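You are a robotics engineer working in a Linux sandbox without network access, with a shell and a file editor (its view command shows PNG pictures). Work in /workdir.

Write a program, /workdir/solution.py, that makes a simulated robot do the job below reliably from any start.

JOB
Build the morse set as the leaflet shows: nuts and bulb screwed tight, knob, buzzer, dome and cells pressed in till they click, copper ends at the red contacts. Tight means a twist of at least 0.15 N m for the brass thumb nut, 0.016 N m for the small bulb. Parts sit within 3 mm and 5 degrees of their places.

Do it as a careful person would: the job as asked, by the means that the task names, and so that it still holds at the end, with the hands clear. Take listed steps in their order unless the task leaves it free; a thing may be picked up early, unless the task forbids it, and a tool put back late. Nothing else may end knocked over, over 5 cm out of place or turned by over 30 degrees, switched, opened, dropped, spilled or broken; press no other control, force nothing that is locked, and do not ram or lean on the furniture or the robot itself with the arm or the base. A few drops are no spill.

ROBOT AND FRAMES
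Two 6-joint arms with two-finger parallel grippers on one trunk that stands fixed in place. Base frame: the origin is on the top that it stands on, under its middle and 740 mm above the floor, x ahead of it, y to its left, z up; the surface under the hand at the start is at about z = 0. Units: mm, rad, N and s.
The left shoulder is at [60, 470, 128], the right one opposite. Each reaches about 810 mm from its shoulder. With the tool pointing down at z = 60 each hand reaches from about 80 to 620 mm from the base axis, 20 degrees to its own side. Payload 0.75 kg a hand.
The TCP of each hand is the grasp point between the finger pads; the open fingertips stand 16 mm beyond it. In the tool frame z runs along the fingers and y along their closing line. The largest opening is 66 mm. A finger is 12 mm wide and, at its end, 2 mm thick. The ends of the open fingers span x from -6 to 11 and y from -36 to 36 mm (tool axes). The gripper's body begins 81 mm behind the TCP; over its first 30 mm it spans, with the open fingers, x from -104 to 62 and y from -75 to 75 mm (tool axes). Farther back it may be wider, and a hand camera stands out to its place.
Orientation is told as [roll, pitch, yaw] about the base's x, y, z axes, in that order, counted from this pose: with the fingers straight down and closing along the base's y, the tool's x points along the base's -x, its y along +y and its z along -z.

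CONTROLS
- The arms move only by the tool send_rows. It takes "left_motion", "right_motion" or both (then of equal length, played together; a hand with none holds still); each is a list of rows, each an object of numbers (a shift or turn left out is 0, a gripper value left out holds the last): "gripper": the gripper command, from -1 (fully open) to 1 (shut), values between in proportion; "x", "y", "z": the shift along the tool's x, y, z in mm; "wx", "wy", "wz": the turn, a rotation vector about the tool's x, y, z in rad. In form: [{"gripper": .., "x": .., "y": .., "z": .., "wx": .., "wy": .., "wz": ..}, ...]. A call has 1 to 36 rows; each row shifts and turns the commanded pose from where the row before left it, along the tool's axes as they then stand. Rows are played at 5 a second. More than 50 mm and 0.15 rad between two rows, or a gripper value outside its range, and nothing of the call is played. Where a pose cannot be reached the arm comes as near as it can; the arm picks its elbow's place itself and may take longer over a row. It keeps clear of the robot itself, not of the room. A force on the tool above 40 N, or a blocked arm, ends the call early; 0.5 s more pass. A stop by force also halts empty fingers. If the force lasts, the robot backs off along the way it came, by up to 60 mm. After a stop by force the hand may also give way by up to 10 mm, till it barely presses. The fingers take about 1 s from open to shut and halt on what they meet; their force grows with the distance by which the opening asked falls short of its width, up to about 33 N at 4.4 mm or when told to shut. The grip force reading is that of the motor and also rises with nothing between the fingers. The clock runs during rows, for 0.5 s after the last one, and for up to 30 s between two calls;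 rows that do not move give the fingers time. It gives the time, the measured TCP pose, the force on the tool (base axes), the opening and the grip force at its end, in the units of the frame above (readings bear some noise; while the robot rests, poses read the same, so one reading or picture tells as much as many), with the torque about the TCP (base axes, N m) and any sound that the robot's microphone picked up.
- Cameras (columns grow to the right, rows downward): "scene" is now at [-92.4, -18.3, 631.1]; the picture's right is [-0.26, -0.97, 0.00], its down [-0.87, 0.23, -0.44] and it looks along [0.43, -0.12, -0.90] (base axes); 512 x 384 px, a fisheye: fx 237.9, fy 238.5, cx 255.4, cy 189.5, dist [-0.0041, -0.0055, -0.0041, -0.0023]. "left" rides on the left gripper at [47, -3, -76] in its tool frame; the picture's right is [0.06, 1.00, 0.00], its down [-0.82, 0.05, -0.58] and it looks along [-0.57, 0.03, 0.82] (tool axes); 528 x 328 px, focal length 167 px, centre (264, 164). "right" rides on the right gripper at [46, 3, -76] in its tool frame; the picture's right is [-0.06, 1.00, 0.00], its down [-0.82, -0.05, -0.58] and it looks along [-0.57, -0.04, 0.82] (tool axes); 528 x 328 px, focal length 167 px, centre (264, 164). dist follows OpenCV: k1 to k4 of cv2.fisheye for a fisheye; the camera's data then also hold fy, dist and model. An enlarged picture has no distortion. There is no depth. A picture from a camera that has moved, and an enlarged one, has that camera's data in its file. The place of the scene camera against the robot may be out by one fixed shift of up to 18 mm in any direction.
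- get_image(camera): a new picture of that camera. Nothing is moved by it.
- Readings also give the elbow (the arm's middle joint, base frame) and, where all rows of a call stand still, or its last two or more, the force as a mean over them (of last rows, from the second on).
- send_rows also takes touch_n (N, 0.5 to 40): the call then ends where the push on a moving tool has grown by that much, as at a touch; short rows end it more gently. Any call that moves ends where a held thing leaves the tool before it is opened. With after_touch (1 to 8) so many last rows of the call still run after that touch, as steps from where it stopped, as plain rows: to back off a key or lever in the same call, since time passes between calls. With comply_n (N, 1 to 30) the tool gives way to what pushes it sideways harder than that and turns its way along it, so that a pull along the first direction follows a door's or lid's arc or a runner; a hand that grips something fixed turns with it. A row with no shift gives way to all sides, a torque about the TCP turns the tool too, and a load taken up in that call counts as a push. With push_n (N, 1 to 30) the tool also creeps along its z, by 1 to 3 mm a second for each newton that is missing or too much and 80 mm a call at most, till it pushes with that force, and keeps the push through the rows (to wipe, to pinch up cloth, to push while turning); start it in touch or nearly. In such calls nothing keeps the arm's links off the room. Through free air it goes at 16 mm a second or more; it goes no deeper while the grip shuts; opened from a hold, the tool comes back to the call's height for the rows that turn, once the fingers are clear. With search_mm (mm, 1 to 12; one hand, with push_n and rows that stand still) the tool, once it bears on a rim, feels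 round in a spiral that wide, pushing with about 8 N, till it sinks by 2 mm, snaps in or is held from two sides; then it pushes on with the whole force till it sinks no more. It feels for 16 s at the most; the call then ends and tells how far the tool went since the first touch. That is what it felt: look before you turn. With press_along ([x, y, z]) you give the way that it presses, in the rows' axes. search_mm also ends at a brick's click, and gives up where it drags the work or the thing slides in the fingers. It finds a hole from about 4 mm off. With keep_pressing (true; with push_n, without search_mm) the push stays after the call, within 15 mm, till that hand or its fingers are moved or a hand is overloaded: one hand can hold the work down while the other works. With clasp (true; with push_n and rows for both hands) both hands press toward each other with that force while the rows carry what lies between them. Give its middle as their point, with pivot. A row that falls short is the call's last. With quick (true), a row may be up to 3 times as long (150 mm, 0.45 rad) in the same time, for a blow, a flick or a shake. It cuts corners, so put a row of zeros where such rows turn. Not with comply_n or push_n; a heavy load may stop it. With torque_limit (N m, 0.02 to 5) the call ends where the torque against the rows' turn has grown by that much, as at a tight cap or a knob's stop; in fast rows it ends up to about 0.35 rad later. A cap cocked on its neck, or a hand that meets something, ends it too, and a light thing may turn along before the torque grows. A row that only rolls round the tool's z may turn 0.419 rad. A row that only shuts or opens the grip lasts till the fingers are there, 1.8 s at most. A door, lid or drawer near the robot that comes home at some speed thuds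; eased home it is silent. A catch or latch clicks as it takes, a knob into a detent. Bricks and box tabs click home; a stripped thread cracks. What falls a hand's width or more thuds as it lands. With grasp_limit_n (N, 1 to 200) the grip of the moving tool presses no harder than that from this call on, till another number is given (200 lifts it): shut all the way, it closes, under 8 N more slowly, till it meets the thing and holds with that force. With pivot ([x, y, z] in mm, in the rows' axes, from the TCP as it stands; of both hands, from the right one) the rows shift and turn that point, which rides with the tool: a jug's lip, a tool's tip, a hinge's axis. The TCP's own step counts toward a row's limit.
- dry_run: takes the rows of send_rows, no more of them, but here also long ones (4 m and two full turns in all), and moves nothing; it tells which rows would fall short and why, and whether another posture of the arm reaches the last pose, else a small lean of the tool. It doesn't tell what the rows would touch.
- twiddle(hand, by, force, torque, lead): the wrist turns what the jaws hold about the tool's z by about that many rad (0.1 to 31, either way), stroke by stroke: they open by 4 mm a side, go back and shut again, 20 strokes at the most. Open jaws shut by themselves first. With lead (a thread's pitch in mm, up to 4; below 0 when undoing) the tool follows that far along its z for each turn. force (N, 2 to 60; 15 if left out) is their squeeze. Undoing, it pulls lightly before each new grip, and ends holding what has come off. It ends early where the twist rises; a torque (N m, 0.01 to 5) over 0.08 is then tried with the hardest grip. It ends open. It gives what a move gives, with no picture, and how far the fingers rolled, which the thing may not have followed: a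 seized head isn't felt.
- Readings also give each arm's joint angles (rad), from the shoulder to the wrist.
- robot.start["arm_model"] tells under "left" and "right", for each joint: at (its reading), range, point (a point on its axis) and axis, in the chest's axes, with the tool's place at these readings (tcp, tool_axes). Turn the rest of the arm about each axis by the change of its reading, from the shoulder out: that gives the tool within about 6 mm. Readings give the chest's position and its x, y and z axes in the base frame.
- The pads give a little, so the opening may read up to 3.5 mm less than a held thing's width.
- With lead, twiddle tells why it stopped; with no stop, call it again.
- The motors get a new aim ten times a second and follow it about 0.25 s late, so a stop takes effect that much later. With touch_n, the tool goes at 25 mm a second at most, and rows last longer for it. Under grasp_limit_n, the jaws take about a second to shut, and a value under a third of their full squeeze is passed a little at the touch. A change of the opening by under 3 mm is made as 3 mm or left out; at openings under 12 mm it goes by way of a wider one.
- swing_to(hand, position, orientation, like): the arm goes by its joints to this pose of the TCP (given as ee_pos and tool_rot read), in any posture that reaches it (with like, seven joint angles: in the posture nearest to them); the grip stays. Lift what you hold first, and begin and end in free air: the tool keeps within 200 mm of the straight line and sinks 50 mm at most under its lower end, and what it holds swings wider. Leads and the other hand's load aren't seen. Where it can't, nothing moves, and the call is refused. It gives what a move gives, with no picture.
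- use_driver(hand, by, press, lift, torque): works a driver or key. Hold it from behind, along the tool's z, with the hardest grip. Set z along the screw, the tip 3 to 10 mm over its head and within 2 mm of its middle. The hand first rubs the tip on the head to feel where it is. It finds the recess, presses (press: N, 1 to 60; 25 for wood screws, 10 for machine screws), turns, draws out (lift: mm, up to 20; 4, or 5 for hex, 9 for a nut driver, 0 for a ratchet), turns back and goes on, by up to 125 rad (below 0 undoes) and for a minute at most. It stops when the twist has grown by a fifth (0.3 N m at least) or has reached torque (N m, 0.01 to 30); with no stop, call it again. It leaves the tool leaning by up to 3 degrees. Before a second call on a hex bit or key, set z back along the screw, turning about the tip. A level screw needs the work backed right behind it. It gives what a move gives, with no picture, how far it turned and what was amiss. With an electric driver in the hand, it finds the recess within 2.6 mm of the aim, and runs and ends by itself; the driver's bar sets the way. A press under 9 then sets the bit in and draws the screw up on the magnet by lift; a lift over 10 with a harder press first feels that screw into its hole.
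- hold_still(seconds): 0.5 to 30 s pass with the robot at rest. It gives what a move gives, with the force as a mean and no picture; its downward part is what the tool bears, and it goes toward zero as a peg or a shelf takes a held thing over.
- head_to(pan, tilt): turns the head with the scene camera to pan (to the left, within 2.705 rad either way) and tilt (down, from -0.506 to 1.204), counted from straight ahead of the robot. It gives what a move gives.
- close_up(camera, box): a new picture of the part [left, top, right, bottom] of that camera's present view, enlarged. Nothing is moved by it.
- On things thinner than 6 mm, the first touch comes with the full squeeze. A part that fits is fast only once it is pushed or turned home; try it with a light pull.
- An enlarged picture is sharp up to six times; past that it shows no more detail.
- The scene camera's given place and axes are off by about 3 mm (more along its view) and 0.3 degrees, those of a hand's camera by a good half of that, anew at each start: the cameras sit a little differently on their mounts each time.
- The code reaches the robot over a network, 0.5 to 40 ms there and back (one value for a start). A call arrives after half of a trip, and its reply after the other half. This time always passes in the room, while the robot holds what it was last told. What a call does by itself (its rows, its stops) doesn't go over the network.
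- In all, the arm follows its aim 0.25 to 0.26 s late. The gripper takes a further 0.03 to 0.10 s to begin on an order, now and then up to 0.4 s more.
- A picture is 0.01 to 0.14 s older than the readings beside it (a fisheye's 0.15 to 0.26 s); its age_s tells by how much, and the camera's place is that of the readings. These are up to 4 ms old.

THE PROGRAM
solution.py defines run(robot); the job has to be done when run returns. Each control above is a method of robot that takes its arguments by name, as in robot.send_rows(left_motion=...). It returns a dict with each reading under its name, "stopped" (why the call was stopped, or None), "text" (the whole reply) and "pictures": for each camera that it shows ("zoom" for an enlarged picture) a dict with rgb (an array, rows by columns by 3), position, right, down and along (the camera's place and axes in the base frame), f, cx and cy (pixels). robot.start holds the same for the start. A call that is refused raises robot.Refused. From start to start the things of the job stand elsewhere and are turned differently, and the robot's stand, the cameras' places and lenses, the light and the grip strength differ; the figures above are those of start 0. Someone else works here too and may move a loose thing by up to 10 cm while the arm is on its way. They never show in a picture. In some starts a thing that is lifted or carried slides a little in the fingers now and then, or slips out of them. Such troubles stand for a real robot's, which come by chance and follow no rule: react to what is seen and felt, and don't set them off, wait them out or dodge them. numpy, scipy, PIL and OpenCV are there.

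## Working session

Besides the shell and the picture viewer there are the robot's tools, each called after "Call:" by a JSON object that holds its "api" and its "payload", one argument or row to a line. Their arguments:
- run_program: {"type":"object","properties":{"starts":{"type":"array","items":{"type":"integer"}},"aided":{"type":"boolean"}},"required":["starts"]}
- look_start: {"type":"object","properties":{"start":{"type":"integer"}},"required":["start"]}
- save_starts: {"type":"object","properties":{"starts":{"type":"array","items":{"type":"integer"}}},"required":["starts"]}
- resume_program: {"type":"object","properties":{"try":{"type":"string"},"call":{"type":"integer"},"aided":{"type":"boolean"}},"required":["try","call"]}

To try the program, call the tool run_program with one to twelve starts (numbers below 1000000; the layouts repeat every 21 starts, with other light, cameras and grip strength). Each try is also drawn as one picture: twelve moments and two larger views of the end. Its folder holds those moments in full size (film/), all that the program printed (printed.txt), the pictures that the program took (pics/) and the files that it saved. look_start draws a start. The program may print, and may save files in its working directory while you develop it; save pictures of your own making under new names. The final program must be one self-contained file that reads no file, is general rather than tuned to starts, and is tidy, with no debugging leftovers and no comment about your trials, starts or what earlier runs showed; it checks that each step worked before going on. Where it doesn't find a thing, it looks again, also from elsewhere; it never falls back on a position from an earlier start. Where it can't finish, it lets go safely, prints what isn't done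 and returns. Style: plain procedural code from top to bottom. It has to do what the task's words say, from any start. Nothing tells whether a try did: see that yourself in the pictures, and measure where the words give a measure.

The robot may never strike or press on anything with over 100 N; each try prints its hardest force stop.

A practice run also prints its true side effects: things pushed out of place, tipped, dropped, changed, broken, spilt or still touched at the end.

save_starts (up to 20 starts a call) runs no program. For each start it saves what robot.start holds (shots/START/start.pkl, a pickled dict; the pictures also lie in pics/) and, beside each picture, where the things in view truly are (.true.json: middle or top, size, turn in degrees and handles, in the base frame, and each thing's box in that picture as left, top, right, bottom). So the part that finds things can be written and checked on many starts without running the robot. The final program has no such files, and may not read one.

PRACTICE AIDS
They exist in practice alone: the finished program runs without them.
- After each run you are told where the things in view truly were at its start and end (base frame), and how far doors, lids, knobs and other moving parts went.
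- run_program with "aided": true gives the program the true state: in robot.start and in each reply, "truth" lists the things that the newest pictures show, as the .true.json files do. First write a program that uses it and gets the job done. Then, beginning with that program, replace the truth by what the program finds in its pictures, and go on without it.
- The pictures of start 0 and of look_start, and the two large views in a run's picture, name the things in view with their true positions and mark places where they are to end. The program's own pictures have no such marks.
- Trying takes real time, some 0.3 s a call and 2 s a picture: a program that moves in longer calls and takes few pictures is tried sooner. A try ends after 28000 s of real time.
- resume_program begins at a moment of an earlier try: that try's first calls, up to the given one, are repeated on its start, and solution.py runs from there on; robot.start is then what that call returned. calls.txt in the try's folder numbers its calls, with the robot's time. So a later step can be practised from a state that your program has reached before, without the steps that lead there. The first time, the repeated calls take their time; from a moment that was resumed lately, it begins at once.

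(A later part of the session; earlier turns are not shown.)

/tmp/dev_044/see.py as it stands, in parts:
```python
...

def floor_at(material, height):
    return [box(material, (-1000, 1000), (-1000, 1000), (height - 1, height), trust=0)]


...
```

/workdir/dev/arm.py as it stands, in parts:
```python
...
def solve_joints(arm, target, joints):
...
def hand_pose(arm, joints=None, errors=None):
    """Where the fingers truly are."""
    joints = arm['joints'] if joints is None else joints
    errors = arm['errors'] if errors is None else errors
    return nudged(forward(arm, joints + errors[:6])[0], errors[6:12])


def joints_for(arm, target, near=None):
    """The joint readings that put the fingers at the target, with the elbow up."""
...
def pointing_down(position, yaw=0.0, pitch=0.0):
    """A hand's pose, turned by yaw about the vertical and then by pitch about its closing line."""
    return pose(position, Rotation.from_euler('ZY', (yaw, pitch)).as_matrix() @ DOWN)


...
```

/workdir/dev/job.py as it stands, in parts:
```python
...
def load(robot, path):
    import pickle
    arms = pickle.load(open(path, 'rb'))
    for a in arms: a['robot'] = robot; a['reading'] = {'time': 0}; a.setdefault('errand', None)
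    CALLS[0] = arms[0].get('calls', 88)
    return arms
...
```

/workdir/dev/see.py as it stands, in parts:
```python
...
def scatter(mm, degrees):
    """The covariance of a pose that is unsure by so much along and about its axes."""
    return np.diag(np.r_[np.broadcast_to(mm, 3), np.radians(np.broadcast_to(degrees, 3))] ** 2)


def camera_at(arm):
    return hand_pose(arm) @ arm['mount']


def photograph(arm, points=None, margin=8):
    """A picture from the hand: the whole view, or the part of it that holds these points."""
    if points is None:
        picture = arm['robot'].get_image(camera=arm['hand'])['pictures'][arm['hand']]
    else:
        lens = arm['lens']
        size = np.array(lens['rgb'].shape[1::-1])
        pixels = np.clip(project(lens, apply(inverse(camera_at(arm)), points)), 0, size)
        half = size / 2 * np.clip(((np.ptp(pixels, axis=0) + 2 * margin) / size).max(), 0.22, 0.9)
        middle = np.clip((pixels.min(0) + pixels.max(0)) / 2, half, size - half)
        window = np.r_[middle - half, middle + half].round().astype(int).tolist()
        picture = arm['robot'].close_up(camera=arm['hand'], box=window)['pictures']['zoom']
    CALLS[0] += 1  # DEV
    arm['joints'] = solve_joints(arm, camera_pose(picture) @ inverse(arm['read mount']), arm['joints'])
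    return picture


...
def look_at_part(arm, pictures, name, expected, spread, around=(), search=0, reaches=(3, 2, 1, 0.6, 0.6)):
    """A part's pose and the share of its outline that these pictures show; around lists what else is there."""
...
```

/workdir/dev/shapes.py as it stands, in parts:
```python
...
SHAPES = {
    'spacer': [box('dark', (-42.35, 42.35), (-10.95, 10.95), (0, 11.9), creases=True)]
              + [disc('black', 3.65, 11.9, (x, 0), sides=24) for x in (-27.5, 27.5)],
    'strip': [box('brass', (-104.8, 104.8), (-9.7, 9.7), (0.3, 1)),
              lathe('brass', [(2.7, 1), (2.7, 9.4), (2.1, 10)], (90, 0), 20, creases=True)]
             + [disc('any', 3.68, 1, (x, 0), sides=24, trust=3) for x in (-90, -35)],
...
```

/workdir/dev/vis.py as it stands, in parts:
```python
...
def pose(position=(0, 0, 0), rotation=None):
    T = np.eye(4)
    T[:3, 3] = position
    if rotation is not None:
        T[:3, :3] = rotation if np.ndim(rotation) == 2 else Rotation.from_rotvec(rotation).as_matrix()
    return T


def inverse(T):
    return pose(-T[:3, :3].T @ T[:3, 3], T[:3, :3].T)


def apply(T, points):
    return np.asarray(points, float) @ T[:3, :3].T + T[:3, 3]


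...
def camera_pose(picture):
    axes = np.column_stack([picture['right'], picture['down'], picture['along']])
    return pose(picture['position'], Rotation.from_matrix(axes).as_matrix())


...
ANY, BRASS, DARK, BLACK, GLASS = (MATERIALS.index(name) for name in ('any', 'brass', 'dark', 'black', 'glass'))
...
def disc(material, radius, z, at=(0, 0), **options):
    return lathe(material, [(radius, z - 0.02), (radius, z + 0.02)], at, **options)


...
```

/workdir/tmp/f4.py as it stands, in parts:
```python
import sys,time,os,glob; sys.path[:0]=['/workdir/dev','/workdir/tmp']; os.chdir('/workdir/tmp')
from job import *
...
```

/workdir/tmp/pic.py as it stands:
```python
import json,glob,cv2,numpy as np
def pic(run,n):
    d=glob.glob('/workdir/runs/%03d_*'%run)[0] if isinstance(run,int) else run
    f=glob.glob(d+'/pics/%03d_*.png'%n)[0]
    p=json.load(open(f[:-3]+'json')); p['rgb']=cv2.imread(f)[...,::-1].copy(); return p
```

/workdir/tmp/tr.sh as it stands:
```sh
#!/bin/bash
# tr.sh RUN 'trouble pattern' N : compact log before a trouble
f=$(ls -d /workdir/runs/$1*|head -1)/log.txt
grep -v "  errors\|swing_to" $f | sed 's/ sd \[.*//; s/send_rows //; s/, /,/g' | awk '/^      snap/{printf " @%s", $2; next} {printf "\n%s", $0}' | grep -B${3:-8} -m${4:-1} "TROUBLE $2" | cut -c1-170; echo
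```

Call:
{"api": "run_program", "payload": {
  "starts": [13,14,15,16,17,18,19,21,29,30]
}}

```text
start 13: the program ran to its end; ended at 1068 s after 718 calls; force stops 0; side effects: none; picture: runs/045_start13/film.png
truly, at the start (base frame, mm): morse board middle [150.0, -32.0, 20.0], turned -90.0 degrees; spacer block middle [233.0, 190.0, 10.0], turned 0.0 degrees; brass strip middle [165.0, 265.0, 21.0], turned 0.0 degrees; brass thumb nut middle [153.0, 189.0, 11.0], turned 90.0 degrees; brass thumb nut middle [107.0, 189.0, 11.0], turned 90.0 degrees; round cell middle [225.0, -258.0, 17.0], turned -95.0 degrees; round cell middle [219.0, -328.0, 17.0], turned 85.0 degrees; key knob middle [62.0, 189.0, 15.0], turned 90.0 degrees; buzzer middle [151.0, -247.0, 14.0], turned 85.0 degrees; small bulb middle [102.0, -283.0, 19.0], turned 85.0 degrees; lamp dome middle [144.0, -326.0, 23.0], turned 85.0 degrees; orange t-shirt middle [289.0, 547.0, 31.0], its own corners (two of the hem, then the upper outer ends) [[321.0, 558.0, 9.0], [295.0, 565.0, 1.0], [231.0, 633.0, 1.0], [316.0, 447.0, 2.0]], the middle of its top edge [245.0, 530.0, 2.0], 21% lying open; magnifying glass middle [630.0, 560.0, 9.0], turned -65.0 degrees; buzzer parts tray middle [172.0, -289.0, 7.0], turned -95.0 degrees; key parts tray middle [165.0, 225.0, 10.0], turned -90.0 degrees; felt disc middle [518.0, -337.0, 680.0], turned 90.0 degrees
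truly, at the end (base frame, mm): morse board middle [150.0, -29.0, 20.0], turned -93.0 degrees; spacer block middle [99.0, 42.0, 24.0], turned -94.0 degrees; brass strip middle [96.0, -21.0, 35.0], turned -94.0 degrees; brass thumb nut middle [100.0, 69.0, 39.0], turned 170.0 degrees; brass thumb nut middle [97.0, 15.0, 39.0], turned 167.0 degrees; round cell middle [190.0, 61.0, 34.0], turned -93.0 degrees; round cell middle [187.0, 3.0, 34.0], turned -93.0 degrees; key knob middle [90.0, -111.0, 42.0], turned -2.0 degrees; buzzer middle [188.0, -59.0, 28.0], turned 84.0 degrees; lamp dome middle [184.0, -123.0, 41.0], turned 24.0 degrees; orange t-shirt middle [289.0, 547.0, 31.0], its own corners (two of the hem, then the upper outer ends) [[321.0, 558.0, 9.0], [295.0, 565.0, 1.0], [231.0, 633.0, 1.0], [316.0, 447.0, 2.0]], the middle of its top edge [245.0, 530.0, 2.0], 21% lying open; buzzer parts tray middle [172.0, -289.0, 7.0], turned -95.0 degrees; key parts tray middle [165.0, 225.0, 10.0], turned -90.0 degrees; tape measure middle [650.0, -530.0, 33.0], turned -70.0 degrees; magnifying glass middle [630.0, 560.0, 9.0], turned -65.0 degrees; offcut bin middle [620.0, -680.0, 63.0], turned -90.0 degrees
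knob: the knob does not go on
The morse set is built.

start 14: the program ran to its end; ended at 1500 s after 971 calls; force stops 0; side effects: none; picture: runs/045_start14/film.png
truly, at the start (base frame, mm): morse board middle [178.0, -43.0, 20.0], turned -85.0 degrees; spacer block middle [233.0, 190.0, 10.0], turned 0.0 degrees; brass strip middle [165.0, 265.0, 21.0], turned 0.0 degrees; brass thumb nut middle [153.0, 189.0, 11.0], turned 90.0 degrees; brass thumb nut middle [107.0, 189.0, 11.0], turned 90.0 degrees; round cell middle [219.0, -267.0, 17.0], turned -90.0 degrees; round cell middle [219.0, -337.0, 17.0], turned 90.0 degrees; key knob middle [62.0, 189.0, 15.0], turned 90.0 degrees; buzzer middle [144.0, -262.0, 14.0], turned 90.0 degrees; lamp dome middle [144.0, -342.0, 23.0], turned 90.0 degrees; orange t-shirt middle [289.0, 547.0, 31.0], its own corners (two of the hem, then the upper outer ends) [[321.0, 558.0, 9.0], [295.0, 565.0, 1.0], [231.0, 633.0, 1.0], [316.0, 447.0, 2.0]], the middle of its top edge [245.0, 530.0, 2.0], 21% lying open; buzzer parts tray middle [169.0, -302.0, 7.0], turned -90.0 degrees; magnifying glass middle [630.0, 560.0, 9.0], turned -65.0 degrees; morse set leaflet middle [440.0, -83.0, 133.0], turned -93.0 degrees; key parts tray middle [165.0, 225.0, 10.0], turned -90.0 degrees
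truly, at the end (base frame, mm): morse board middle [176.0, -29.0, 20.0], turned -92.0 degrees; spacer block middle [123.0, 40.0, 24.0], turned -92.0 degrees; brass strip middle [120.0, -22.0, 35.0], turned -93.0 degrees; brass thumb nut middle [124.0, 68.0, 39.0], turned 166.0 degrees; brass thumb nut middle [122.0, 13.0, 39.0], turned 120.0 degrees; round cell middle [214.0, 62.0, 35.0], turned -92.0 degrees; round cell middle [212.0, 4.0, 35.0], turned -92.0 degrees; key knob middle [116.0, -112.0, 42.0], turned 178.0 degrees; buzzer middle [215.0, -58.0, 28.0], turned 91.0 degrees; lamp dome middle [213.0, -122.0, 41.0], turned 37.0 degrees; orange t-shirt middle [289.0, 547.0, 31.0], its own corners (two of the hem, then the upper outer ends) [[321.0, 558.0, 9.0], [295.0, 565.0, 1.0], [231.0, 633.0, 1.0], [316.0, 447.0, 2.0]], the middle of its top edge [245.0, 530.0, 2.0], 21% lying open; buzzer parts tray middle [169.0, -302.0, 7.0], turned -90.0 degrees; key parts tray middle [165.0, 225.0, 10.0], turned -90.0 degrees; tape measure middle [650.0, -530.0, 33.0], turned -70.0 degrees; magnifying glass middle [630.0, 560.0, 9.0], turned -65.0 degrees; offcut bin middle [620.0, -680.0, 63.0], turned -90.0 degrees
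nut 2: stopped in row 13 (left hand): the held thing left the tool; the commanded pose is now the measured one
knob: the knob does not go on
knob: the knob does not go on
knob: the knob does not go on
knob: the knob does not go on
The morse set is built.

start 15: the program ran to its end; ended at 1150 s after 816 calls; force stops 0; side effects: none; picture: runs/045_start15/film.png
truly, at the start (base frame, mm): morse board middle [152.0, -48.0, 20.0], turned -89.0 degrees; spacer block middle [233.0, 188.0, 10.0], turned -2.0 degrees; brass strip middle [167.0, 265.0, 21.0], turned -2.0 degrees; brass thumb nut middle [153.0, 189.0, 11.0], turned 88.0 degrees; brass thumb nut middle [107.0, 191.0, 11.0], turned 88.0 degrees; round cell middle [225.0, -267.0, 17.0], turned -94.0 degrees; round cell middle [220.0, -337.0, 17.0], turned 86.0 degrees; key knob middle [62.0, 193.0, 15.0], turned 88.0 degrees; buzzer middle [150.0, -258.0, 14.0], turned 86.0 degrees; lamp dome middle [145.0, -337.0, 23.0], turned 86.0 degrees; morse set leaflet middle [443.0, 71.0, 133.0], turned -83.0 degrees; key parts tray middle [166.0, 225.0, 10.0], turned -92.0 degrees; tape measure middle [650.0, -530.0, 33.0], turned -70.0 degrees; buzzer parts tray middle [173.0, -299.0, 7.0], turned -94.0 degrees; offcut bin middle [620.0, -680.0, 63.0], turned -90.0 degrees
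truly, at the end (base frame, mm): morse board middle [151.0, -42.0, 20.0], turned -94.0 degrees; spacer block middle [102.0, 30.0, 24.0], turned -94.0 degrees; brass strip middle [97.0, -34.0, 35.0], turned -94.0 degrees; brass thumb nut middle [103.0, 56.0, 39.0], turned 164.0 degrees; brass thumb nut middle [99.0, 2.0, 39.0], turned 134.0 degrees; round cell middle [192.0, 47.0, 34.0], turned -94.0 degrees; round cell middle [188.0, -11.0, 34.0], turned -94.0 degrees; key knob middle [90.0, -124.0, 42.0], turned -2.0 degrees; buzzer middle [189.0, -73.0, 28.0], turned 29.0 degrees; lamp dome middle [185.0, -137.0, 41.0], turned 26.0 degrees; orange t-shirt middle [289.0, 547.0, 31.0], its own corners (two of the hem, then the upper outer ends) [[321.0, 558.0, 9.0], [295.0, 565.0, 1.0], [231.0, 633.0, 1.0], [316.0, 447.0, 2.0]], the middle of its top edge [245.0, 530.0, 2.0], 21% lying open; buzzer parts tray middle [173.0, -299.0, 7.0], turned -94.0 degrees; key parts tray middle [166.0, 225.0, 10.0], turned -92.0 degrees; magnifying glass middle [630.0, 560.0, 9.0], turned -65.0 degrees; tape measure middle [650.0, -530.0, 33.0], turned -70.0 degrees; offcut bin middle [620.0, -680.0, 63.0], turned -90.0 degrees
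buzzer: the buzzer is not where it was
The morse set is built.

start 16: the program ran to its end; ended at 984 s after 611 calls; force stops 0; side effects: none; picture: runs/045_start16/film.png
truly, at the start (base frame, mm): morse board middle [178.0, -37.0, 20.0], turned -95.0 degrees; spacer block middle [235.0, 195.0, 10.0], turned 2.0 degrees; brass strip middle [164.0, 267.0, 21.0], turned 2.0 degrees; brass thumb nut middle [155.0, 191.0, 11.0], turned 92.0 degrees; brass thumb nut middle [110.0, 189.0, 11.0], turned 92.0 degrees; round cell middle [225.0, -250.0, 17.0], turned -90.0 degrees; round cell middle [225.0, -320.0, 17.0], turned 90.0 degrees; key knob middle [65.0, 187.0, 15.0], turned 92.0 degrees; buzzer middle [150.0, -245.0, 14.0], turned 90.0 degrees; lamp dome middle [150.0, -325.0, 23.0], turned 90.0 degrees; morse set leaflet middle [409.0, -127.0, 133.0], turned -88.0 degrees; key parts tray middle [166.0, 227.0, 10.0], turned -88.0 degrees; buzzer parts tray middle [175.0, -285.0, 7.0], turned -90.0 degrees; tape measure middle [650.0, -530.0, 33.0], turned -70.0 degrees; offcut bin middle [620.0, -680.0, 63.0], turned -90.0 degrees
truly, at the end (base frame, mm): morse board middle [182.0, -37.0, 20.0], turned -98.0 degrees; spacer block middle [137.0, 38.0, 24.0], turned 83.0 degrees; brass strip middle [128.0, -24.0, 35.0], turned -98.0 degrees; brass thumb nut middle [140.0, 65.0, 39.0], turned 153.0 degrees; brass thumb nut middle [132.0, 10.0, 39.0], turned 170.0 degrees; round cell middle [229.0, 50.0, 34.0], turned -98.0 degrees; round cell middle [221.0, -8.0, 34.0], turned -97.0 degrees; key knob middle [116.0, -113.0, 42.0], turned -28.0 degrees; buzzer middle [218.0, -70.0, 28.0], turned 89.0 degrees; lamp dome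 middle [209.0, -133.0, 41.0], turned 60.0 degrees; orange t-shirt middle [289.0, 547.0, 31.0], its own corners (two of the hem, then the upper outer ends) [[321.0, 558.0, 9.0], [295.0, 565.0, 1.0], [231.0, 633.0, 1.0], [316.0, 447.0, 2.0]], the middle of its top edge [245.0, 530.0, 2.0], 21% lying open; buzzer parts tray middle [175.0, -285.0, 7.0], turned -90.0 degrees; key parts tray middle [166.0, 227.0, 10.0], turned -88.0 degrees; morse set leaflet middle [409.0, -127.0, 133.0], turned -88.0 degrees; tape measure middle [650.0, -530.0, 33.0], turned -70.0 degrees; magnifying glass middle [630.0, 560.0, 9.0], turned -65.0 degrees
The morse set is built.

start 17: the program ran to its end; ended at 1119 s after 727 calls; force stops 0; side effects: none; picture: runs/045_start17/film.png
truly, at the start (base frame, mm): morse board middle [161.0, -51.0, 20.0], turned -86.0 degrees; spacer block middle [233.0, 190.0, 10.0], turned 0.0 degrees; brass strip middle [165.0, 265.0, 21.0], turned 0.0 degrees; brass thumb nut middle [153.0, 189.0, 11.0], turned 90.0 degrees; brass thumb nut middle [107.0, 189.0, 11.0], turned 90.0 degrees; round cell middle [225.0, -250.0, 17.0], turned -90.0 degrees; round cell middle [225.0, -320.0, 17.0], turned 90.0 degrees; key knob middle [62.0, 189.0, 15.0], turned 90.0 degrees; buzzer middle [150.0, -245.0, 14.0], turned 90.0 degrees; lamp dome middle [150.0, -325.0, 23.0], turned 90.0 degrees; orange t-shirt middle [289.0, 547.0, 31.0], its own corners (two of the hem, then the upper outer ends) [[321.0, 558.0, 9.0], [295.0, 565.0, 1.0], [231.0, 633.0, 1.0], [316.0, 447.0, 2.0]], the middle of its top edge [245.0, 530.0, 2.0], 21% lying open; magnifying glass middle [630.0, 560.0, 9.0], turned -65.0 degrees; buzzer parts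 tray middle [175.0, -285.0, 7.0], turned -90.0 degrees; key parts tray middle [165.0, 225.0, 10.0], turned -90.0 degrees; tape measure middle [650.0, -530.0, 33.0], turned -70.0 degrees; felt disc middle [518.0, -337.0, 680.0], turned 90.0 degrees
truly, at the end (base frame, mm): morse board middle [162.0, -43.0, 20.0], turned -92.0 degrees; spacer block middle [109.0, 27.0, 24.0], turned -92.0 degrees; brass strip middle [107.0, -35.0, 35.0], turned -92.0 degrees; brass thumb nut middle [110.0, 54.0, 39.0], turned 149.0 degrees; brass thumb nut middle [108.0, -1.0, 39.0], turned 162.0 degrees; round cell middle [200.0, 48.0, 34.0], turned -91.0 degrees; round cell middle [198.0, -10.0, 34.0], turned -92.0 degrees; key knob middle [104.0, -125.0, 42.0], turned -26.0 degrees; buzzer middle [201.0, -72.0, 28.0], turned 78.0 degrees; lamp dome middle [199.0, -136.0, 41.0], turned 32.0 degrees; orange t-shirt middle [289.0, 547.0, 31.0], its own corners (two of the hem, then the upper outer ends) [[321.0, 558.0, 9.0], [295.0, 565.0, 1.0], [231.0, 633.0, 1.0], [316.0, 447.0, 2.0]], the middle of its top edge [245.0, 530.0, 2.0], 21% lying open; buzzer parts tray middle [175.0, -285.0, 7.0], turned -90.0 degrees; key parts tray middle [165.0, 225.0, 10.0], turned -90.0 degrees; tape measure middle [650.0, -530.0, 33.0], turned -70.0 degrees; magnifying glass middle [630.0, 560.0, 9.0], turned -65.0 degrees; offcut bin middle [620.0, -680.0, 63.0], turned -90.0 degrees
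knob: the knob does not go on
The morse set is built.

start 18: the program ran to its end; ended at 1173 s after 741 calls; force stops 0; side effects: none; picture: runs/045_start18/film.png
truly, at the start (base frame, mm): morse board middle [159.0, -10.0, 20.0], turned -91.0 degrees; spacer block middle [236.0, 192.0, 10.0], turned 1.0 degrees; brass strip middle [166.0, 265.0, 21.0], turned 1.0 degrees; brass thumb nut middle [156.0, 189.0, 11.0], turned 91.0 degrees; brass thumb nut middle [110.0, 188.0, 11.0], turned 91.0 degrees; round cell middle [228.0, -253.0, 17.0], turned -93.0 degrees; round cell middle [225.0, -323.0, 17.0], turned 87.0 degrees; key knob middle [65.0, 187.0, 15.0], turned 91.0 degrees; buzzer middle [154.0, -245.0, 14.0], turned 87.0 degrees; lamp dome middle [150.0, -324.0, 23.0], turned 87.0 degrees; morse set leaflet middle [443.0, 23.0, 133.0], turned -97.0 degrees; key parts tray middle [167.0, 225.0, 10.0], turned -89.0 degrees; buzzer parts tray middle [177.0, -286.0, 7.0], turned -93.0 degrees; felt disc middle [518.0, -337.0, 680.0], turned 90.0 degrees
truly, at the end (base frame, mm): morse board middle [161.0, -2.0, 20.0], turned -95.0 degrees; spacer block middle [113.0, 70.0, 24.0], turned -96.0 degrees; brass strip middle [106.0, 8.0, 35.0], turned -96.0 degrees; brass thumb nut middle [115.0, 97.0, 39.0], turned 156.0 degrees; brass thumb nut middle [110.0, 43.0, 39.0], turned 100.0 degrees; round cell middle [204.0, 86.0, 34.0], turned -95.0 degrees; round cell middle [199.0, 28.0, 34.0], turned -95.0 degrees; key knob middle [96.0, -81.0, 42.0], turned 32.0 degrees; buzzer middle [198.0, -34.0, 28.0], turned 87.0 degrees; lamp dome middle [192.0, -98.0, 41.0], turned 57.0 degrees; orange t-shirt middle [289.0, 547.0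, 31.0], its own corners (two of the hem, then the upper outer ends) [[321.0, 558.0, 9.0], [295.0, 565.0, 1.0], [231.0, 633.0, 1.0], [316.0, 447.0, 2.0]], the middle of its top edge [245.0, 530.0, 2.0], 21% lying open; buzzer parts tray middle [177.0, -286.0, 7.0], turned -93.0 degrees; key parts tray middle [167.0, 225.0, 10.0], turned -89.0 degrees; magnifying glass middle [630.0, 560.0, 9.0], turned -65.0 degrees; tape measure middle [650.0, -530.0, 33.0], turned -70.0 degrees; offcut bin middle [620.0, -680.0, 63.0], turned -90.0 degrees
nut 2: the nut is not where it was
knob: the knob does not go on
knob: the knob does not go on
The morse set is built.

start 19: the program ran to its end; ended at 846 s after 541 calls; force stops 0; side effects: none; picture: runs/045_start19/film.png
truly, at the start (base frame, mm): morse board middle [160.0, -25.0, 20.0], turned -86.0 degrees; spacer block middle [230.0, 198.0, 10.0], turned -1.0 degrees; brass strip middle [164.0, 275.0, 21.0], turned -1.0 degrees; brass thumb nut middle [150.0, 199.0, 11.0], turned 89.0 degrees; brass thumb nut middle [104.0, 200.0, 11.0], turned 89.0 degrees; round cell middle [219.0, -249.0, 17.0], turned -84.0 degrees; round cell middle [225.0, -319.0, 17.0], turned 96.0 degrees; key knob middle [59.0, 201.0, 15.0], turned 89.0 degrees; buzzer middle [143.0, -251.0, 14.0], turned 96.0 degrees; small bulb middle [103.0, -295.0, 19.0], turned 96.0 degrees; lamp dome middle [151.0, -331.0, 23.0], turned 96.0 degrees; morse set leaflet middle [438.0, -65.0, 133.0], turned -93.0 degrees; key parts tray middle [163.0, 235.0, 10.0], turned -91.0 degrees; buzzer parts tray middle [172.0, -289.0, 7.0], turned -84.0 degrees; tape measure middle [650.0, -530.0, 33.0], turned -70.0 degrees; disc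 board middle [590.0, -375.0, 670.0], turned 90.0 degrees
truly, at the end (base frame, mm): morse board middle [155.0, -20.0, 20.0], turned -90.0 degrees; spacer block middle [101.0, 47.0, 24.0], turned -90.0 degrees; brass strip middle [100.0, -15.0, 35.0], turned -91.0 degrees; brass thumb nut middle [101.0, 75.0, 39.0], turned 164.0 degrees; brass thumb nut middle [101.0, 20.0, 39.0], turned 164.0 degrees; round cell middle [219.0, -249.0, 17.0], turned -84.0 degrees; round cell middle [225.0, -319.0, 17.0], turned 96.0 degrees; key knob middle [99.0, -105.0, 42.0], turned -3.0 degrees; buzzer middle [195.0, -48.0, 28.0], turned 96.0 degrees; lamp dome middle [151.0, -331.0, 23.0], turned 96.0 degrees; orange t-shirt middle [289.0, 547.0, 31.0], its own corners (two of the hem, then the upper outer ends) [[321.0, 558.0, 9.0], [295.0, 565.0, 1.0], [231.0, 633.0, 1.0], [316.0, 447.0, 2.0]], the middle of its top edge [245.0, 530.0, 2.0], 21% lying open; buzzer parts tray middle [172.0, -289.0, 7.0], turned -84.0 degrees; key parts tray middle [163.0, 235.0, 10.0], turned -91.0 degrees; tape measure middle [650.0, -530.0, 33.0], turned -70.0 degrees; morse set leaflet middle [462.0, -127.0, 133.0], turned -100.0 degrees; magnifying glass middle [630.0, 560.0, 9.0], turned -65.0 degrees
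knob: the knob does not go on
bulb: the bulb is not where it was
bulb: the bulb is not where it was
bulb: no bulb is in sight
bulb: no bulb is in sight
bulb: no bulb is in sight
Not done: bulb, dome, cell 1, cell 2

start 21: the program ran to its end; ended at 981 s after 618 calls; force stops 0; side effects: none; picture: runs/045_start21/film.png
truly, at the start (base frame, mm): morse board middle [176.0, -44.0, 20.0], turned -88.0 degrees; spacer block middle [233.0, 190.0, 10.0], turned 0.0 degrees; brass strip middle [165.0, 265.0, 21.0], turned 0.0 degrees; brass thumb nut middle [153.0, 189.0, 11.0], turned 90.0 degrees; brass thumb nut middle [107.0, 189.0, 11.0], turned 90.0 degrees; round cell middle [225.0, -250.0, 17.0], turned -90.0 degrees; round cell middle [225.0, -320.0, 17.0], turned 90.0 degrees; key knob middle [62.0, 189.0, 15.0], turned 90.0 degrees; buzzer middle [150.0, -245.0, 14.0], turned 90.0 degrees; lamp dome middle [150.0, -325.0, 23.0], turned 90.0 degrees; morse set leaflet middle [437.0, 33.0, 133.0], turned -85.0 degrees; key parts tray middle [165.0, 225.0, 10.0], turned -90.0 degrees; tape measure middle [650.0, -530.0, 33.0], turned -70.0 degrees; buzzer parts tray middle [175.0, -285.0, 7.0], turned -90.0 degrees; offcut bin middle [620.0, -680.0, 63.0], turned -90.0 degrees
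truly, at the end (base frame, mm): morse board middle [178.0, -35.0, 20.0], turned -91.0 degrees; spacer block middle [124.0, 34.0, 24.0], turned -91.0 degrees; brass strip middle [124.0, -28.0, 35.0], turned -92.0 degrees; brass thumb nut middle [126.0, 62.0, 39.0], turned 153.0 degrees; brass thumb nut middle [124.0, 7.0, 39.0], turned 153.0 degrees; round cell middle [216.0, 56.0, 34.0], turned -91.0 degrees; round cell middle [214.0, -2.0, 34.0], turned -91.0 degrees; key knob middle [121.0, -118.0, 42.0], turned -19.0 degrees; buzzer middle [217.0, -64.0, 28.0], turned 90.0 degrees; lamp dome middle [216.0, -128.0, 41.0], turned 60.0 degrees; orange t-shirt middle [289.0, 547.0, 31.0], its own corners (two of the hem, then the upper outer ends) [[321.0, 558.0, 9.0], [295.0, 565.0, 1.0], [231.0, 633.0, 1.0], [316.0, 447.0, 2.0]], the middle of its top edge [245.0, 530.0, 2.0], 21% lying open; buzzer parts tray middle [175.0, -285.0, 7.0], turned -90.0 degrees; key parts tray middle [165.0, 225.0, 10.0], turned -90.0 degrees; tape measure middle [650.0, -530.0, 33.0], turned -70.0 degrees; magnifying glass middle [630.0, 560.0, 9.0], turned -65.0 degrees; offcut bin middle [620.0, -680.0, 63.0], turned -90.0 degrees
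The morse set is built.

start 29: the program ran to its end; ended at 991 s after 612 calls; force stops 0; side effects: none; picture: runs/045_start29/film.png
truly, at the start (base frame, mm): morse board middle [154.0, -42.0, 20.0], turned -87.0 degrees; spacer block middle [233.0, 190.0, 10.0], turned 0.0 degrees; brass strip middle [165.0, 265.0, 21.0], turned 0.0 degrees; brass thumb nut middle [153.0, 189.0, 11.0], turned 90.0 degrees; brass thumb nut middle [107.0, 189.0, 11.0], turned 90.0 degrees; round cell middle [222.0, -242.0, 17.0], turned -90.0 degrees; round cell middle [222.0, -312.0, 17.0], turned 90.0 degrees; key knob middle [62.0, 189.0, 15.0], turned 90.0 degrees; buzzer middle [147.0, -237.0, 14.0], turned 90.0 degrees; lamp dome middle [147.0, -317.0, 23.0], turned 90.0 degrees; morse set leaflet middle [437.0, -130.0, 133.0], turned -95.0 degrees; tape measure middle [650.0, -530.0, 33.0], turned -70.0 degrees; key parts tray middle [165.0, 225.0, 10.0], turned -90.0 degrees; buzzer parts tray middle [172.0, -277.0, 7.0], turned -90.0 degrees; offcut bin middle [620.0, -680.0, 63.0], turned -90.0 degrees
truly, at the end (base frame, mm): morse board middle [150.0, -30.0, 20.0], turned -94.0 degrees; spacer block middle [100.0, 41.0, 24.0], turned -94.0 degrees; brass strip middle [96.0, -21.0, 35.0], turned -94.0 degrees; brass thumb nut middle [102.0, 69.0, 39.0], turned 165.0 degrees; brass thumb nut middle [98.0, 14.0, 39.0], turned 102.0 degrees; round cell middle [191.0, 60.0, 34.0], turned -94.0 degrees; round cell middle [187.0, 2.0, 34.0], turned -94.0 degrees; key knob middle [90.0, -111.0, 42.0], turned -1.0 degrees; buzzer middle [188.0, -60.0, 28.0], turned 90.0 degrees; lamp dome middle [184.0, -124.0, 41.0], turned 90.0 degrees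; orange t-shirt middle [289.0, 547.0, 31.0], its own corners (two of the hem, then the upper outer ends) [[321.0, 558.0, 9.0], [295.0, 565.0, 1.0], [231.0, 633.0, 1.0], [316.0, 447.0, 2.0]], the middle of its top edge [245.0, 530.0, 2.0], 21% lying open; buzzer parts tray middle [172.0, -277.0, 7.0], turned -90.0 degrees; key parts tray middle [165.0, 225.0, 10.0], turned -90.0 degrees; morse set leaflet middle [437.0, -130.0, 133.0], turned -95.0 degrees; magnifying glass middle [630.0, 560.0, 9.0], turned -65.0 degrees; tape measure middle [650.0, -530.0, 33.0], turned -70.0 degrees
The morse set is built.

start 30: the program ran to its end; ended at 1027 s after 680 calls; force stops 0; side effects: none; picture: runs/045_start30/film.png
truly, at the start (base frame, mm): morse board middle [150.0, -55.0, 20.0], turned -89.0 degrees; spacer block middle [233.0, 190.0, 10.0], turned 0.0 degrees; brass strip middle [165.0, 265.0, 21.0], turned 0.0 degrees; brass thumb nut middle [153.0, 189.0, 11.0], turned 90.0 degrees; brass thumb nut middle [107.0, 189.0, 11.0], turned 90.0 degrees; round cell middle [216.0, -253.0, 17.0], turned -85.0 degrees; round cell middle [222.0, -322.0, 17.0], turned 95.0 degrees; key knob middle [62.0, 189.0, 15.0], turned 90.0 degrees; buzzer middle [141.0, -254.0, 14.0], turned 95.0 degrees; lamp dome middle [148.0, -334.0, 23.0], turned 95.0 degrees; orange t-shirt middle [289.0, 547.0, 31.0], its own corners (two of the hem, then the upper outer ends) [[321.0, 558.0, 9.0], [295.0, 565.0, 1.0], [231.0, 633.0, 1.0], [316.0, 447.0, 2.0]], the middle of its top edge [245.0, 530.0, 2.0], 21% lying open; magnifying glass middle [630.0, 560.0, 9.0], turned -65.0 degrees; morse set leaflet middle [418.0, -120.0, 133.0], turned -89.0 degrees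; buzzer parts tray middle [169.0, -292.0, 7.0], turned -85.0 degrees; key parts tray middle [165.0, 225.0, 10.0], turned -90.0 degrees
truly, at the end (base frame, mm): morse board middle [152.0, -51.0, 20.0], turned -93.0 degrees; spacer block middle [100.0, 20.0, 24.0], turned -93.0 degrees; brass strip middle [98.0, -44.0, 35.0], turned -93.0 degrees; brass thumb nut middle [101.0, 47.0, 39.0], turned 152.0 degrees; brass thumb nut middle [99.0, -8.0, 39.0], turned 122.0 degrees; round cell middle [191.0, 39.0, 34.0], turned -93.0 degrees; round cell middle [188.0, -19.0, 34.0], turned -93.0 degrees; key knob middle [93.0, -134.0, 42.0], turned -2.0 degrees; buzzer middle [190.0, -81.0, 28.0], turned 95.0 degrees; lamp dome middle [187.0, -145.0, 41.0], turned 36.0 degrees; orange t-shirt middle [289.0, 547.0, 31.0], its own corners (two of the hem, then the upper outer ends) [[321.0, 558.0, 9.0], [295.0, 565.0, 1.0], [231.0, 633.0, 1.0], [316.0, 447.0, 2.0]], the middle of its top edge [245.0, 530.0, 2.0], 21% lying open; buzzer parts tray middle [169.0, -292.0, 7.0], turned -85.0 degrees; key parts tray middle [165.0, 225.0, 10.0], turned -90.0 degrees; morse set leaflet middle [418.0, -120.0, 133.0], turned -89.0 degrees; tape measure middle [650.0, -530.0, 33.0], turned -70.0 degrees; magnifying glass middle [630.0, 560.0, 9.0], turned -65.0 degrees
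The morse set is built.
```

```bash
cd /workdir; tmp/tr.sh 045_start19 'bulb' 7 2; grep "^scene \(bulb\|board\)" runs/045_start19/log.txt; tmp/tr.sh 045_start14 'knob' 200 | sed -n '/STEP knob/,$p' | grep -v "^   #" | cut -c1-110 | head -52
```

```text
buzzer 0.99 [0.04,-0.06,0.54,-0.12,0.35,-0.2] @166
  fitted [0.04,-0.06,0.54,-0.12,0.35,-0.2]
STEP bulb call 490 time 682.3 770.5
   #493 r 31  t 779.9 [290.28,-480.05,228.77] w 45.4 F [-1.8,0.4,-2.9]
PLAN bulb left relay 6 [0.0,60.0]
   #498 l 21  t 785.7 [466.51,161.84,91.82] w 65.9 F [4.8,-3.6,2.2]
bulb 0.0 [-19.03,3.59,-0.0,-0.0,-0.0,-0.0] @167
TROUBLE bulb the bulb is not where it was call 499
--
scene dome 0.782 [147.13,-328.83,4.0] [0.0,0.0,-1.17]
scene cell 0.724 [221.31,-316.58,16.88] [0.0,0.0,-175.56]
scene cell 0.585 [214.34,-247.38,16.88] [0.0,0.0,4.76]
scene bulb 0.442 [464.02,116.68,0.0] [0.0,0.0,0.09]
PLAN bulb left relay 6 [60.0,60.0]
   #514 l 22  t 808.6 [467.14,121.14,89.57] w 65.9 F [-2.0,2.8,-1.5]
bulb 0.091 [-17.27,-5.1,-0.0,0.0,-0.0,0.33] @171
TROUBLE bulb the bulb is not where it was call 515

scene board 0.873 [157.46, -23.42, 7.67] -86.453
scene bulb 0.64 [463.5, 159.62, 0.0] [0.0, 0.0, 0.03]
scene board 0.782 [153.75, -18.67, 7.28] -90.453
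scene bulb 0.564 [463.21, 160.64, 0.0] [0.0, 0.0, -0.25]
scene board 0.794 [153.65, -18.73, 7.52] -90.425
scene bulb 0.442 [464.02, 116.68, 0.0] [0.0, 0.0, 0.09]
scene board 0.793 [153.64, -18.73, 7.52] -90.413
scene board 0.796 [153.63, -18.72, 7.53] -90.42
scene board 0.794 [153.63, -18.73, 7.54] -90.412
STEP knob call 361 time 550.0 344.0
board 0.799 [0.01,0.19,-0.53,0.08,0.04,0.08] @110
strip 0.791 [-0.19,0.34,0.02,-0.0,-0.0,-0.34] @111
KNOB SEAT [84.81,-55.2,31.0]
PLAN knob left relay 6 [0.0,-30.0]
knob 1.0 [6.34,0.51,-0.42,0.0,0.0,0.03] @112
knob 0.868 [0.1,-0.19,-0.45,-0.04,0.02,-0.01] @113
  error [-0.11,-0.04,-0.08]
  error [-0.11,-0.04,-0.08]
PLAN knob right direct 18 [0.0,-60.0]
mount [0.33,0.41,-0.16,-0.0,0.0,-0.0] [np.float64(0.98),np.float64(0.98),np.float64(0.98),np.float64(0.98),np.
board 0.79 [-4.38,-1.49,1.91,1.29,0.13,2.07] @115
board 0.873 [-0.29,1.45,-1.06,-0.17,0.3,0.2] @116
board 0.839 [0.25,1.26,0.36,-0.16,-0.04,0.09] @117
board 0.85 [-0.59,-0.49,-0.42,0.05,0.19,-0.02] @118
knob 0.758 [0.43,0.8,-0.41,0.0,-0.0,-0.68] @119
knob 0.799 [0.44,0.04,-0.85,0.02,0.03,0.04] @120
  error [0.1,0.23,0.66]
  error [0.1,0.23,0.66]
board 0.822 [0.11,0.78,-0.23,-0.23,0.0,-0.07] @121
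knob 0.933 [-0.72,-0.09,-0.16,0.01,-0.04,-0.0] @122
knob 0.923 [0.56,-0.11,-0.82,0.01,-4.48,-0.01] @123
  held [3.94,-0.08,29.42] [0.11,-0.02,0.12]
  off seat [-0.85,-1.06,22.35,0.1,-0.15,0.26]
board 0.837 [0.57,0.04,0.21,-0.09,0.08,-0.03] @124
knob 0.883 [-0.01,-0.05,-0.04,0.01,-0.07,-0.0] @125
  held [3.94,-0.13,29.47] [0.09,-0.09,0.12]
  off seat [0.15,-0.03,15.81,0.12,-0.22,0.16]
  error [0.59,1.18,4.42]
board 0.823 [-0.4,-0.22,-0.01,-0.09,0.05,0.04] @126
knob 0.876 [-0.02,0.02,0.08,0.01,-0.1,-0.01] @127
knob 0.911 [1.23,0.04,-0.41,0.02,-4.56,-0.01] @128
  held [2.71,-0.09,29.88] [0.08,-4.65,0.12]
  off seat [2.17,0.05,21.67,0.15,-4.49,-0.02]
board 0.857 [0.39,-0.2,0.17,-0.06,0.06,-0.04] @129
knob 0.898 [0.06,0.01,-0.05,0.0,-0.05,-0.0] @130
  held [2.65,-0.08,29.93] [0.07,-4.7,0.13]
  off seat [-1.05,1.12,14.9,0.33,-0.15,0.23]
  error [0.32,1.9,3.8]
board 0.853 [-0.25,-0.12,0.08,-0.05,0.05,0.01] @131
knob 0.854 [0.13,-0.0,0.13,0.0,-0.07,-0.0] @132
knob 0.916 [1.02,0.02,-0.12,-0.02,-3.36,-0.01] @133
  held [1.62,-0.07,29.96] [0.09,-8.06,0.13]
  off seat [1.02,-0.32,21.09,-0.1,-3.19,0.09]
board 0.861 [0.02,0.05,-0.01,-0.03,0.04,0.01] @134
knob 0.917 [-0.01,0.03,0.01,0.0,-0.01,-0.0] @135
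  held [1.63,-0.04,29.96] [0.09,-8.07,0.13]
  off seat [0.47,-0.71,14.5,-0.18,-0.03,0.25]
  error [-0.15,2.56,3.65]
board 0.852 [0.09,0.14,-0.04,-0.05,0.01,-0.06] @136
knob 0.871 [0.25,-0.02,0.24,0.01,-0.06,-0.0] @137
knob 0.873 [0.49,-0.01,0.36,0.0,-1.16,-0.0] @138
```

```bash
cd /workdir; python - <<'E'
import cv2,numpy as np
ims=[]
for n in (113,120,122,125,128,133):
    im=cv2.imread('runs/045_start14/snap/%03d.jpg'%n).astype(float)
    im=(255*(im/255)**0.55).astype(np.uint8); ims.append(im[:,130:660])
cv2.imwrite('tmp/a.png',np.vstack([np.hstack(ims[:3]),np.hstack(ims[3:])]))
E
```

```text
(no output)
```

View /workdir/tmp/a.png

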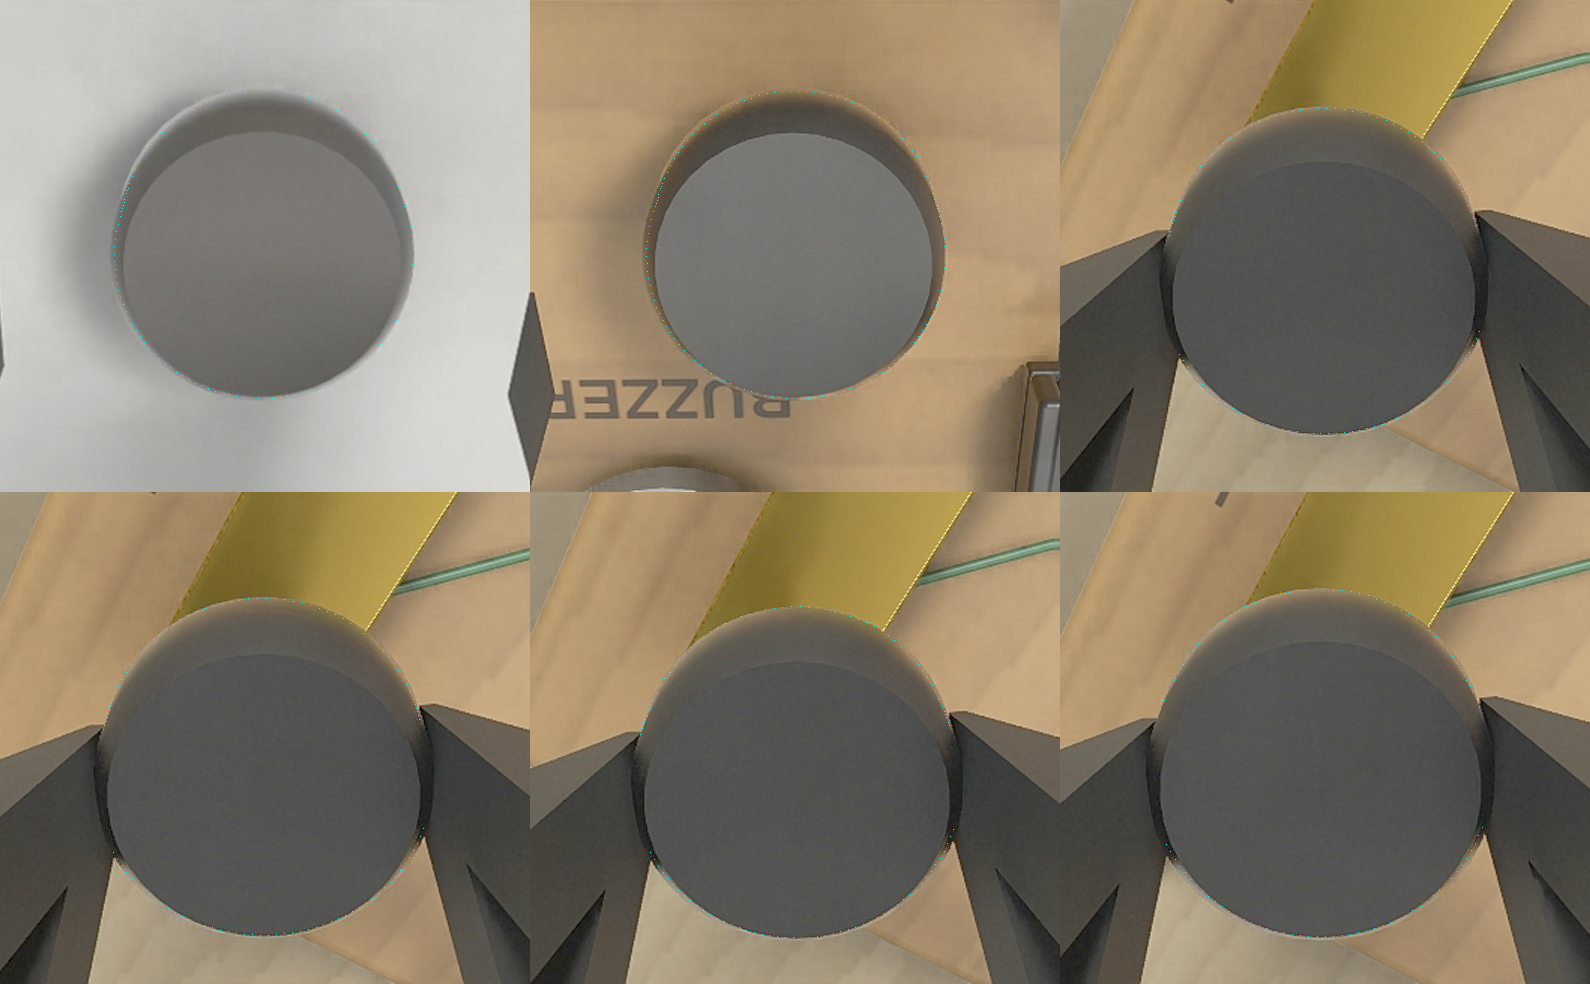

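```bash
cd /workdir; grep -o '"name": "key knob"[^}]*' shots/1/pics/*scene*.true.json shots/1/*scene*.true.json 2>/dev/null | head -1; cat > tmp/k1.py <<'E'
import sys,glob,pickle,re,os; sys.path[:0]=['/workdir/dev','/workdir/tmp']; os.chdir('/workdir/tmp')
from job import *
from pic import pic
import see; see.note=lambda *a:None; see.snap=lambda *a:None
for run in sorted(glob.glob('/workdir/runs/045_*')):
    log=open(run+'/log.txt').read()
    if 'PLAN knob right' not in log: continue
    arms=pickle.load(open(run+'/buzzer.pkl','rb')); arm=arms[1]
    t=log[log.index('PLAN knob right'):]
    m=re.search(r'#(\d+) r send_rows \d+  t \S+ \[([^\]]*)\] w (4\d\.\d)[^\n]*\nknob',t); n=int(m.group(1))
    for k in range(n-2,n+4):
        try: p=pic(run,k)
        except IndexError: continue
        if p['f']>300:
            arm['joints']=solve_joints(arm,camera_pose(p)@inverse(arm['read mount']),joints_for(arm,pointing_down(eval(m.group(2)))))
            if abs(hand_pose(arm)[2,3]-eval(m.group(2))[2])<1: break
    arm['width']=float(m.group(3)); arm['held']=None
    H=hand_pose(arm); guess=pose((H@[3,0,0,1])[:3]*[1,1,0]+[0,0,18])
    SHAPES['top']=[disc('any',13.4,22)]
    SHAPES['top'][0]['material']=DARK
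    T,sh=look_at_part(arm,[p],'knob',guess,scatter((3,3,.3),.2),[],3)
    T2,sh2=look_at_part(arm,[p],'top',T,scatter((1,1,5),.2),[],0,(1,.6,.4,.3,.3))
    c=camera_at(arm)[:3,3]; a=apply(T2,(0,0,22)); s=(40-c[2])/(a[2]-c[2]); b=c+(a-c)*s
    print(run[-7:],round(sh,2),round(sh2,2),'r if top at 40: %.2f'%(13.4*s),'xy diff',((b-T[:3,3])@H[:3,:3])[:2].round(2), T[2,3].round(2))
E
python tmp/k1.py
```

```text
shots/1/pics/000_scene.true.json:"name": "key knob", "centre": [62.0, 189.0, 15.0], "size": [30.0, 30.0, 21.0], "yaw": 90.0, "tilt": 0, "foot_top_z": [4.0, 25.0], "box": [220, 188, 232, 200]
start13 0.18 0.21 r if top at 40: 13.76 xy diff [1.91 0.57] 18.02
start14 0.25 0.23 r if top at 40: 13.70 xy diff [ 3.33 -0.14] 18.02
start15 0.14 0.11 r if top at 40: 13.71 xy diff [1.55 0.64] 18.02
start16 0.04 0.03 r if top at 40: 13.38 xy diff [ 2.33 -0.2 ] 18.0
start17 0.23 0.28 r if top at 40: 13.73 xy diff [ 2.68 -0.32] 18.02
start19 0.14 0.14 r if top at 40: 13.53 xy diff [3.54 0.07] 18.01
start21 0.22 0.17 r if top at 40: 13.73 xy diff [1.77 0.29] 18.02
start29 0.12 0.12 r if top at 40: 13.57 xy diff [ 1.42 -0.07] 18.01
start30 0.21 0.24 r if top at 40: 13.77 xy diff [1.15 0.53] 18.02
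```

```bash
cd /workdir; sed -i 's/range(n-2,n+4)/range(n-12,n+12)/; s/if abs(hand_pose(arm)\[2,3\]-eval(m.group(2))\[2\])<1: break/if np.linalg.norm(hand_pose(arm)[:3,3]-eval(m.group(2)))<3: break/; s/^    H=hand_pose(arm); guess=pose((H@\[3,0,0,1\])/    H=hand_pose(arm); print(k,n,H[:3,3].round(1),end=" "); guess=pose((H@[3,0,0,1])/; s/,\[\],3)/,[(TABLE_TOP,pose((0,0,17)))],4)/' tmp/k1.py; python tmp/k1.py
```

```text
421 410 [ 68.3 118.8  41.2] start13 0.05 0.02 r if top at 40: 13.34 xy diff [ 0.98 -0.45] 18.0
420 409 [ 78.6 128.2  39.9] start14 0.04 0.04 r if top at 40: 13.26 xy diff [0.19 0.35] 17.99
424 413 [ 35.8 129.3  32. ] start15 0.02 0.0 r if top at 40: 13.40 xy diff [-0.13  0.97] 17.99
366 355 [ 73.1 118.4  42.7] start16 0.05 0.04 r if top at 40: 13.26 xy diff [3.23 0.41] 18.0
409 398 [ 88.1 134.1  35.8] start17 0.03 0.01 r if top at 40: 13.37 xy diff [-1.42  1.76] 17.99
391 380 [ 72.8 113.5  38.2] start19 0.06 0.04 r if top at 40: 13.32 xy diff [-0.22 -1.16] 17.99
372 361 [ 73.8 116.3  40.5] start21 0.02 0.02 r if top at 40: 13.64 xy diff [-0.21 -0.74] 17.99
391 380 [ 46.  108.2  42.8] start29 0.04 0.05 r if top at 40: 13.35 xy diff [ 1.95 -1.43] 18.0
431 420 [ 63.6 111.3  40.6] start30 0.03 0.07 r if top at 40: 13.79 xy diff [ 0.83 -1.57] 17.99
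```

```bash
cd /workdir; grep -A22 "PLAN knob right" runs/045_start14/log.txt | grep -n "#\|knob" | cut -c1-100 | tail -5;  grep -A60 "PLAN knob right" runs/045_start14/log.txt | grep -B1 "^knob" | cut -c1-100 | head -6; sed -n '405,414p' runs/045_start14/calls.txt | cut -c1-100; ls runs/045_start14/pics | grep "^4[01].*png" | tr '\n' ' '
```

```text
40:   #621 r send_rows 36  t 961.1 [123.38, -99.39, 90.42] w 28.5 F [2.2, 11.6, -1.2]
41:   #622 r send_rows 18  t 965.3 [115.03, -113.38, 82.22] w 28.5 F [0.4, 1.6, -0.7]
45:knob 0.843 [-1.06, 0.0, -0.36, 0.0, -0.01, -0.0] sd [0.15, 0.1, 0.19, 0.3, 0.39, 0.3]
46:      snap 228 knob
47:knob 0.91 [0.67, 0.04, -1.27, 0.04, -5.76, 0.03] sd [0.55, 0.11, 0.26, 0.39, 2.06, 0.4]
   #407 r send_rows 27  t 632.0 [161.76, -42.43, 100.54] w 66.0 F [0.9, 2.3, -0.3]
knob 0.758 [0.43, 0.8, -0.41, 0.0, -0.0, -0.68] sd [0.2, 0.11, 0.38, 0.3, 0.3, 4.05]
--
   #409 r send_rows 13  t 635.3 [163.34, -40.88, 67.97] w 46.0 F [0.8, 7.1, -0.3]
knob 0.799 [0.44, 0.04, -0.85, 0.02, 0.03, 0.04] sd [0.15, 0.09, 0.26, 0.29, 0.3, 2.09]
--
405 626.0 s swing_to
406 626.1 s dry_run
407 632.0 s send_rows
408 632.1 s close_up
409 635.3 s send_rows
410 635.3 s close_up
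411 638.9 s send_rows
412 639.9 s send_rows
413 641.4 s send_rows
414 646.0 s send_rows
403_left.png 404_zoom.png 408_left.png 409_zoom.png 415_zoom.png 417_zoom.png 
```

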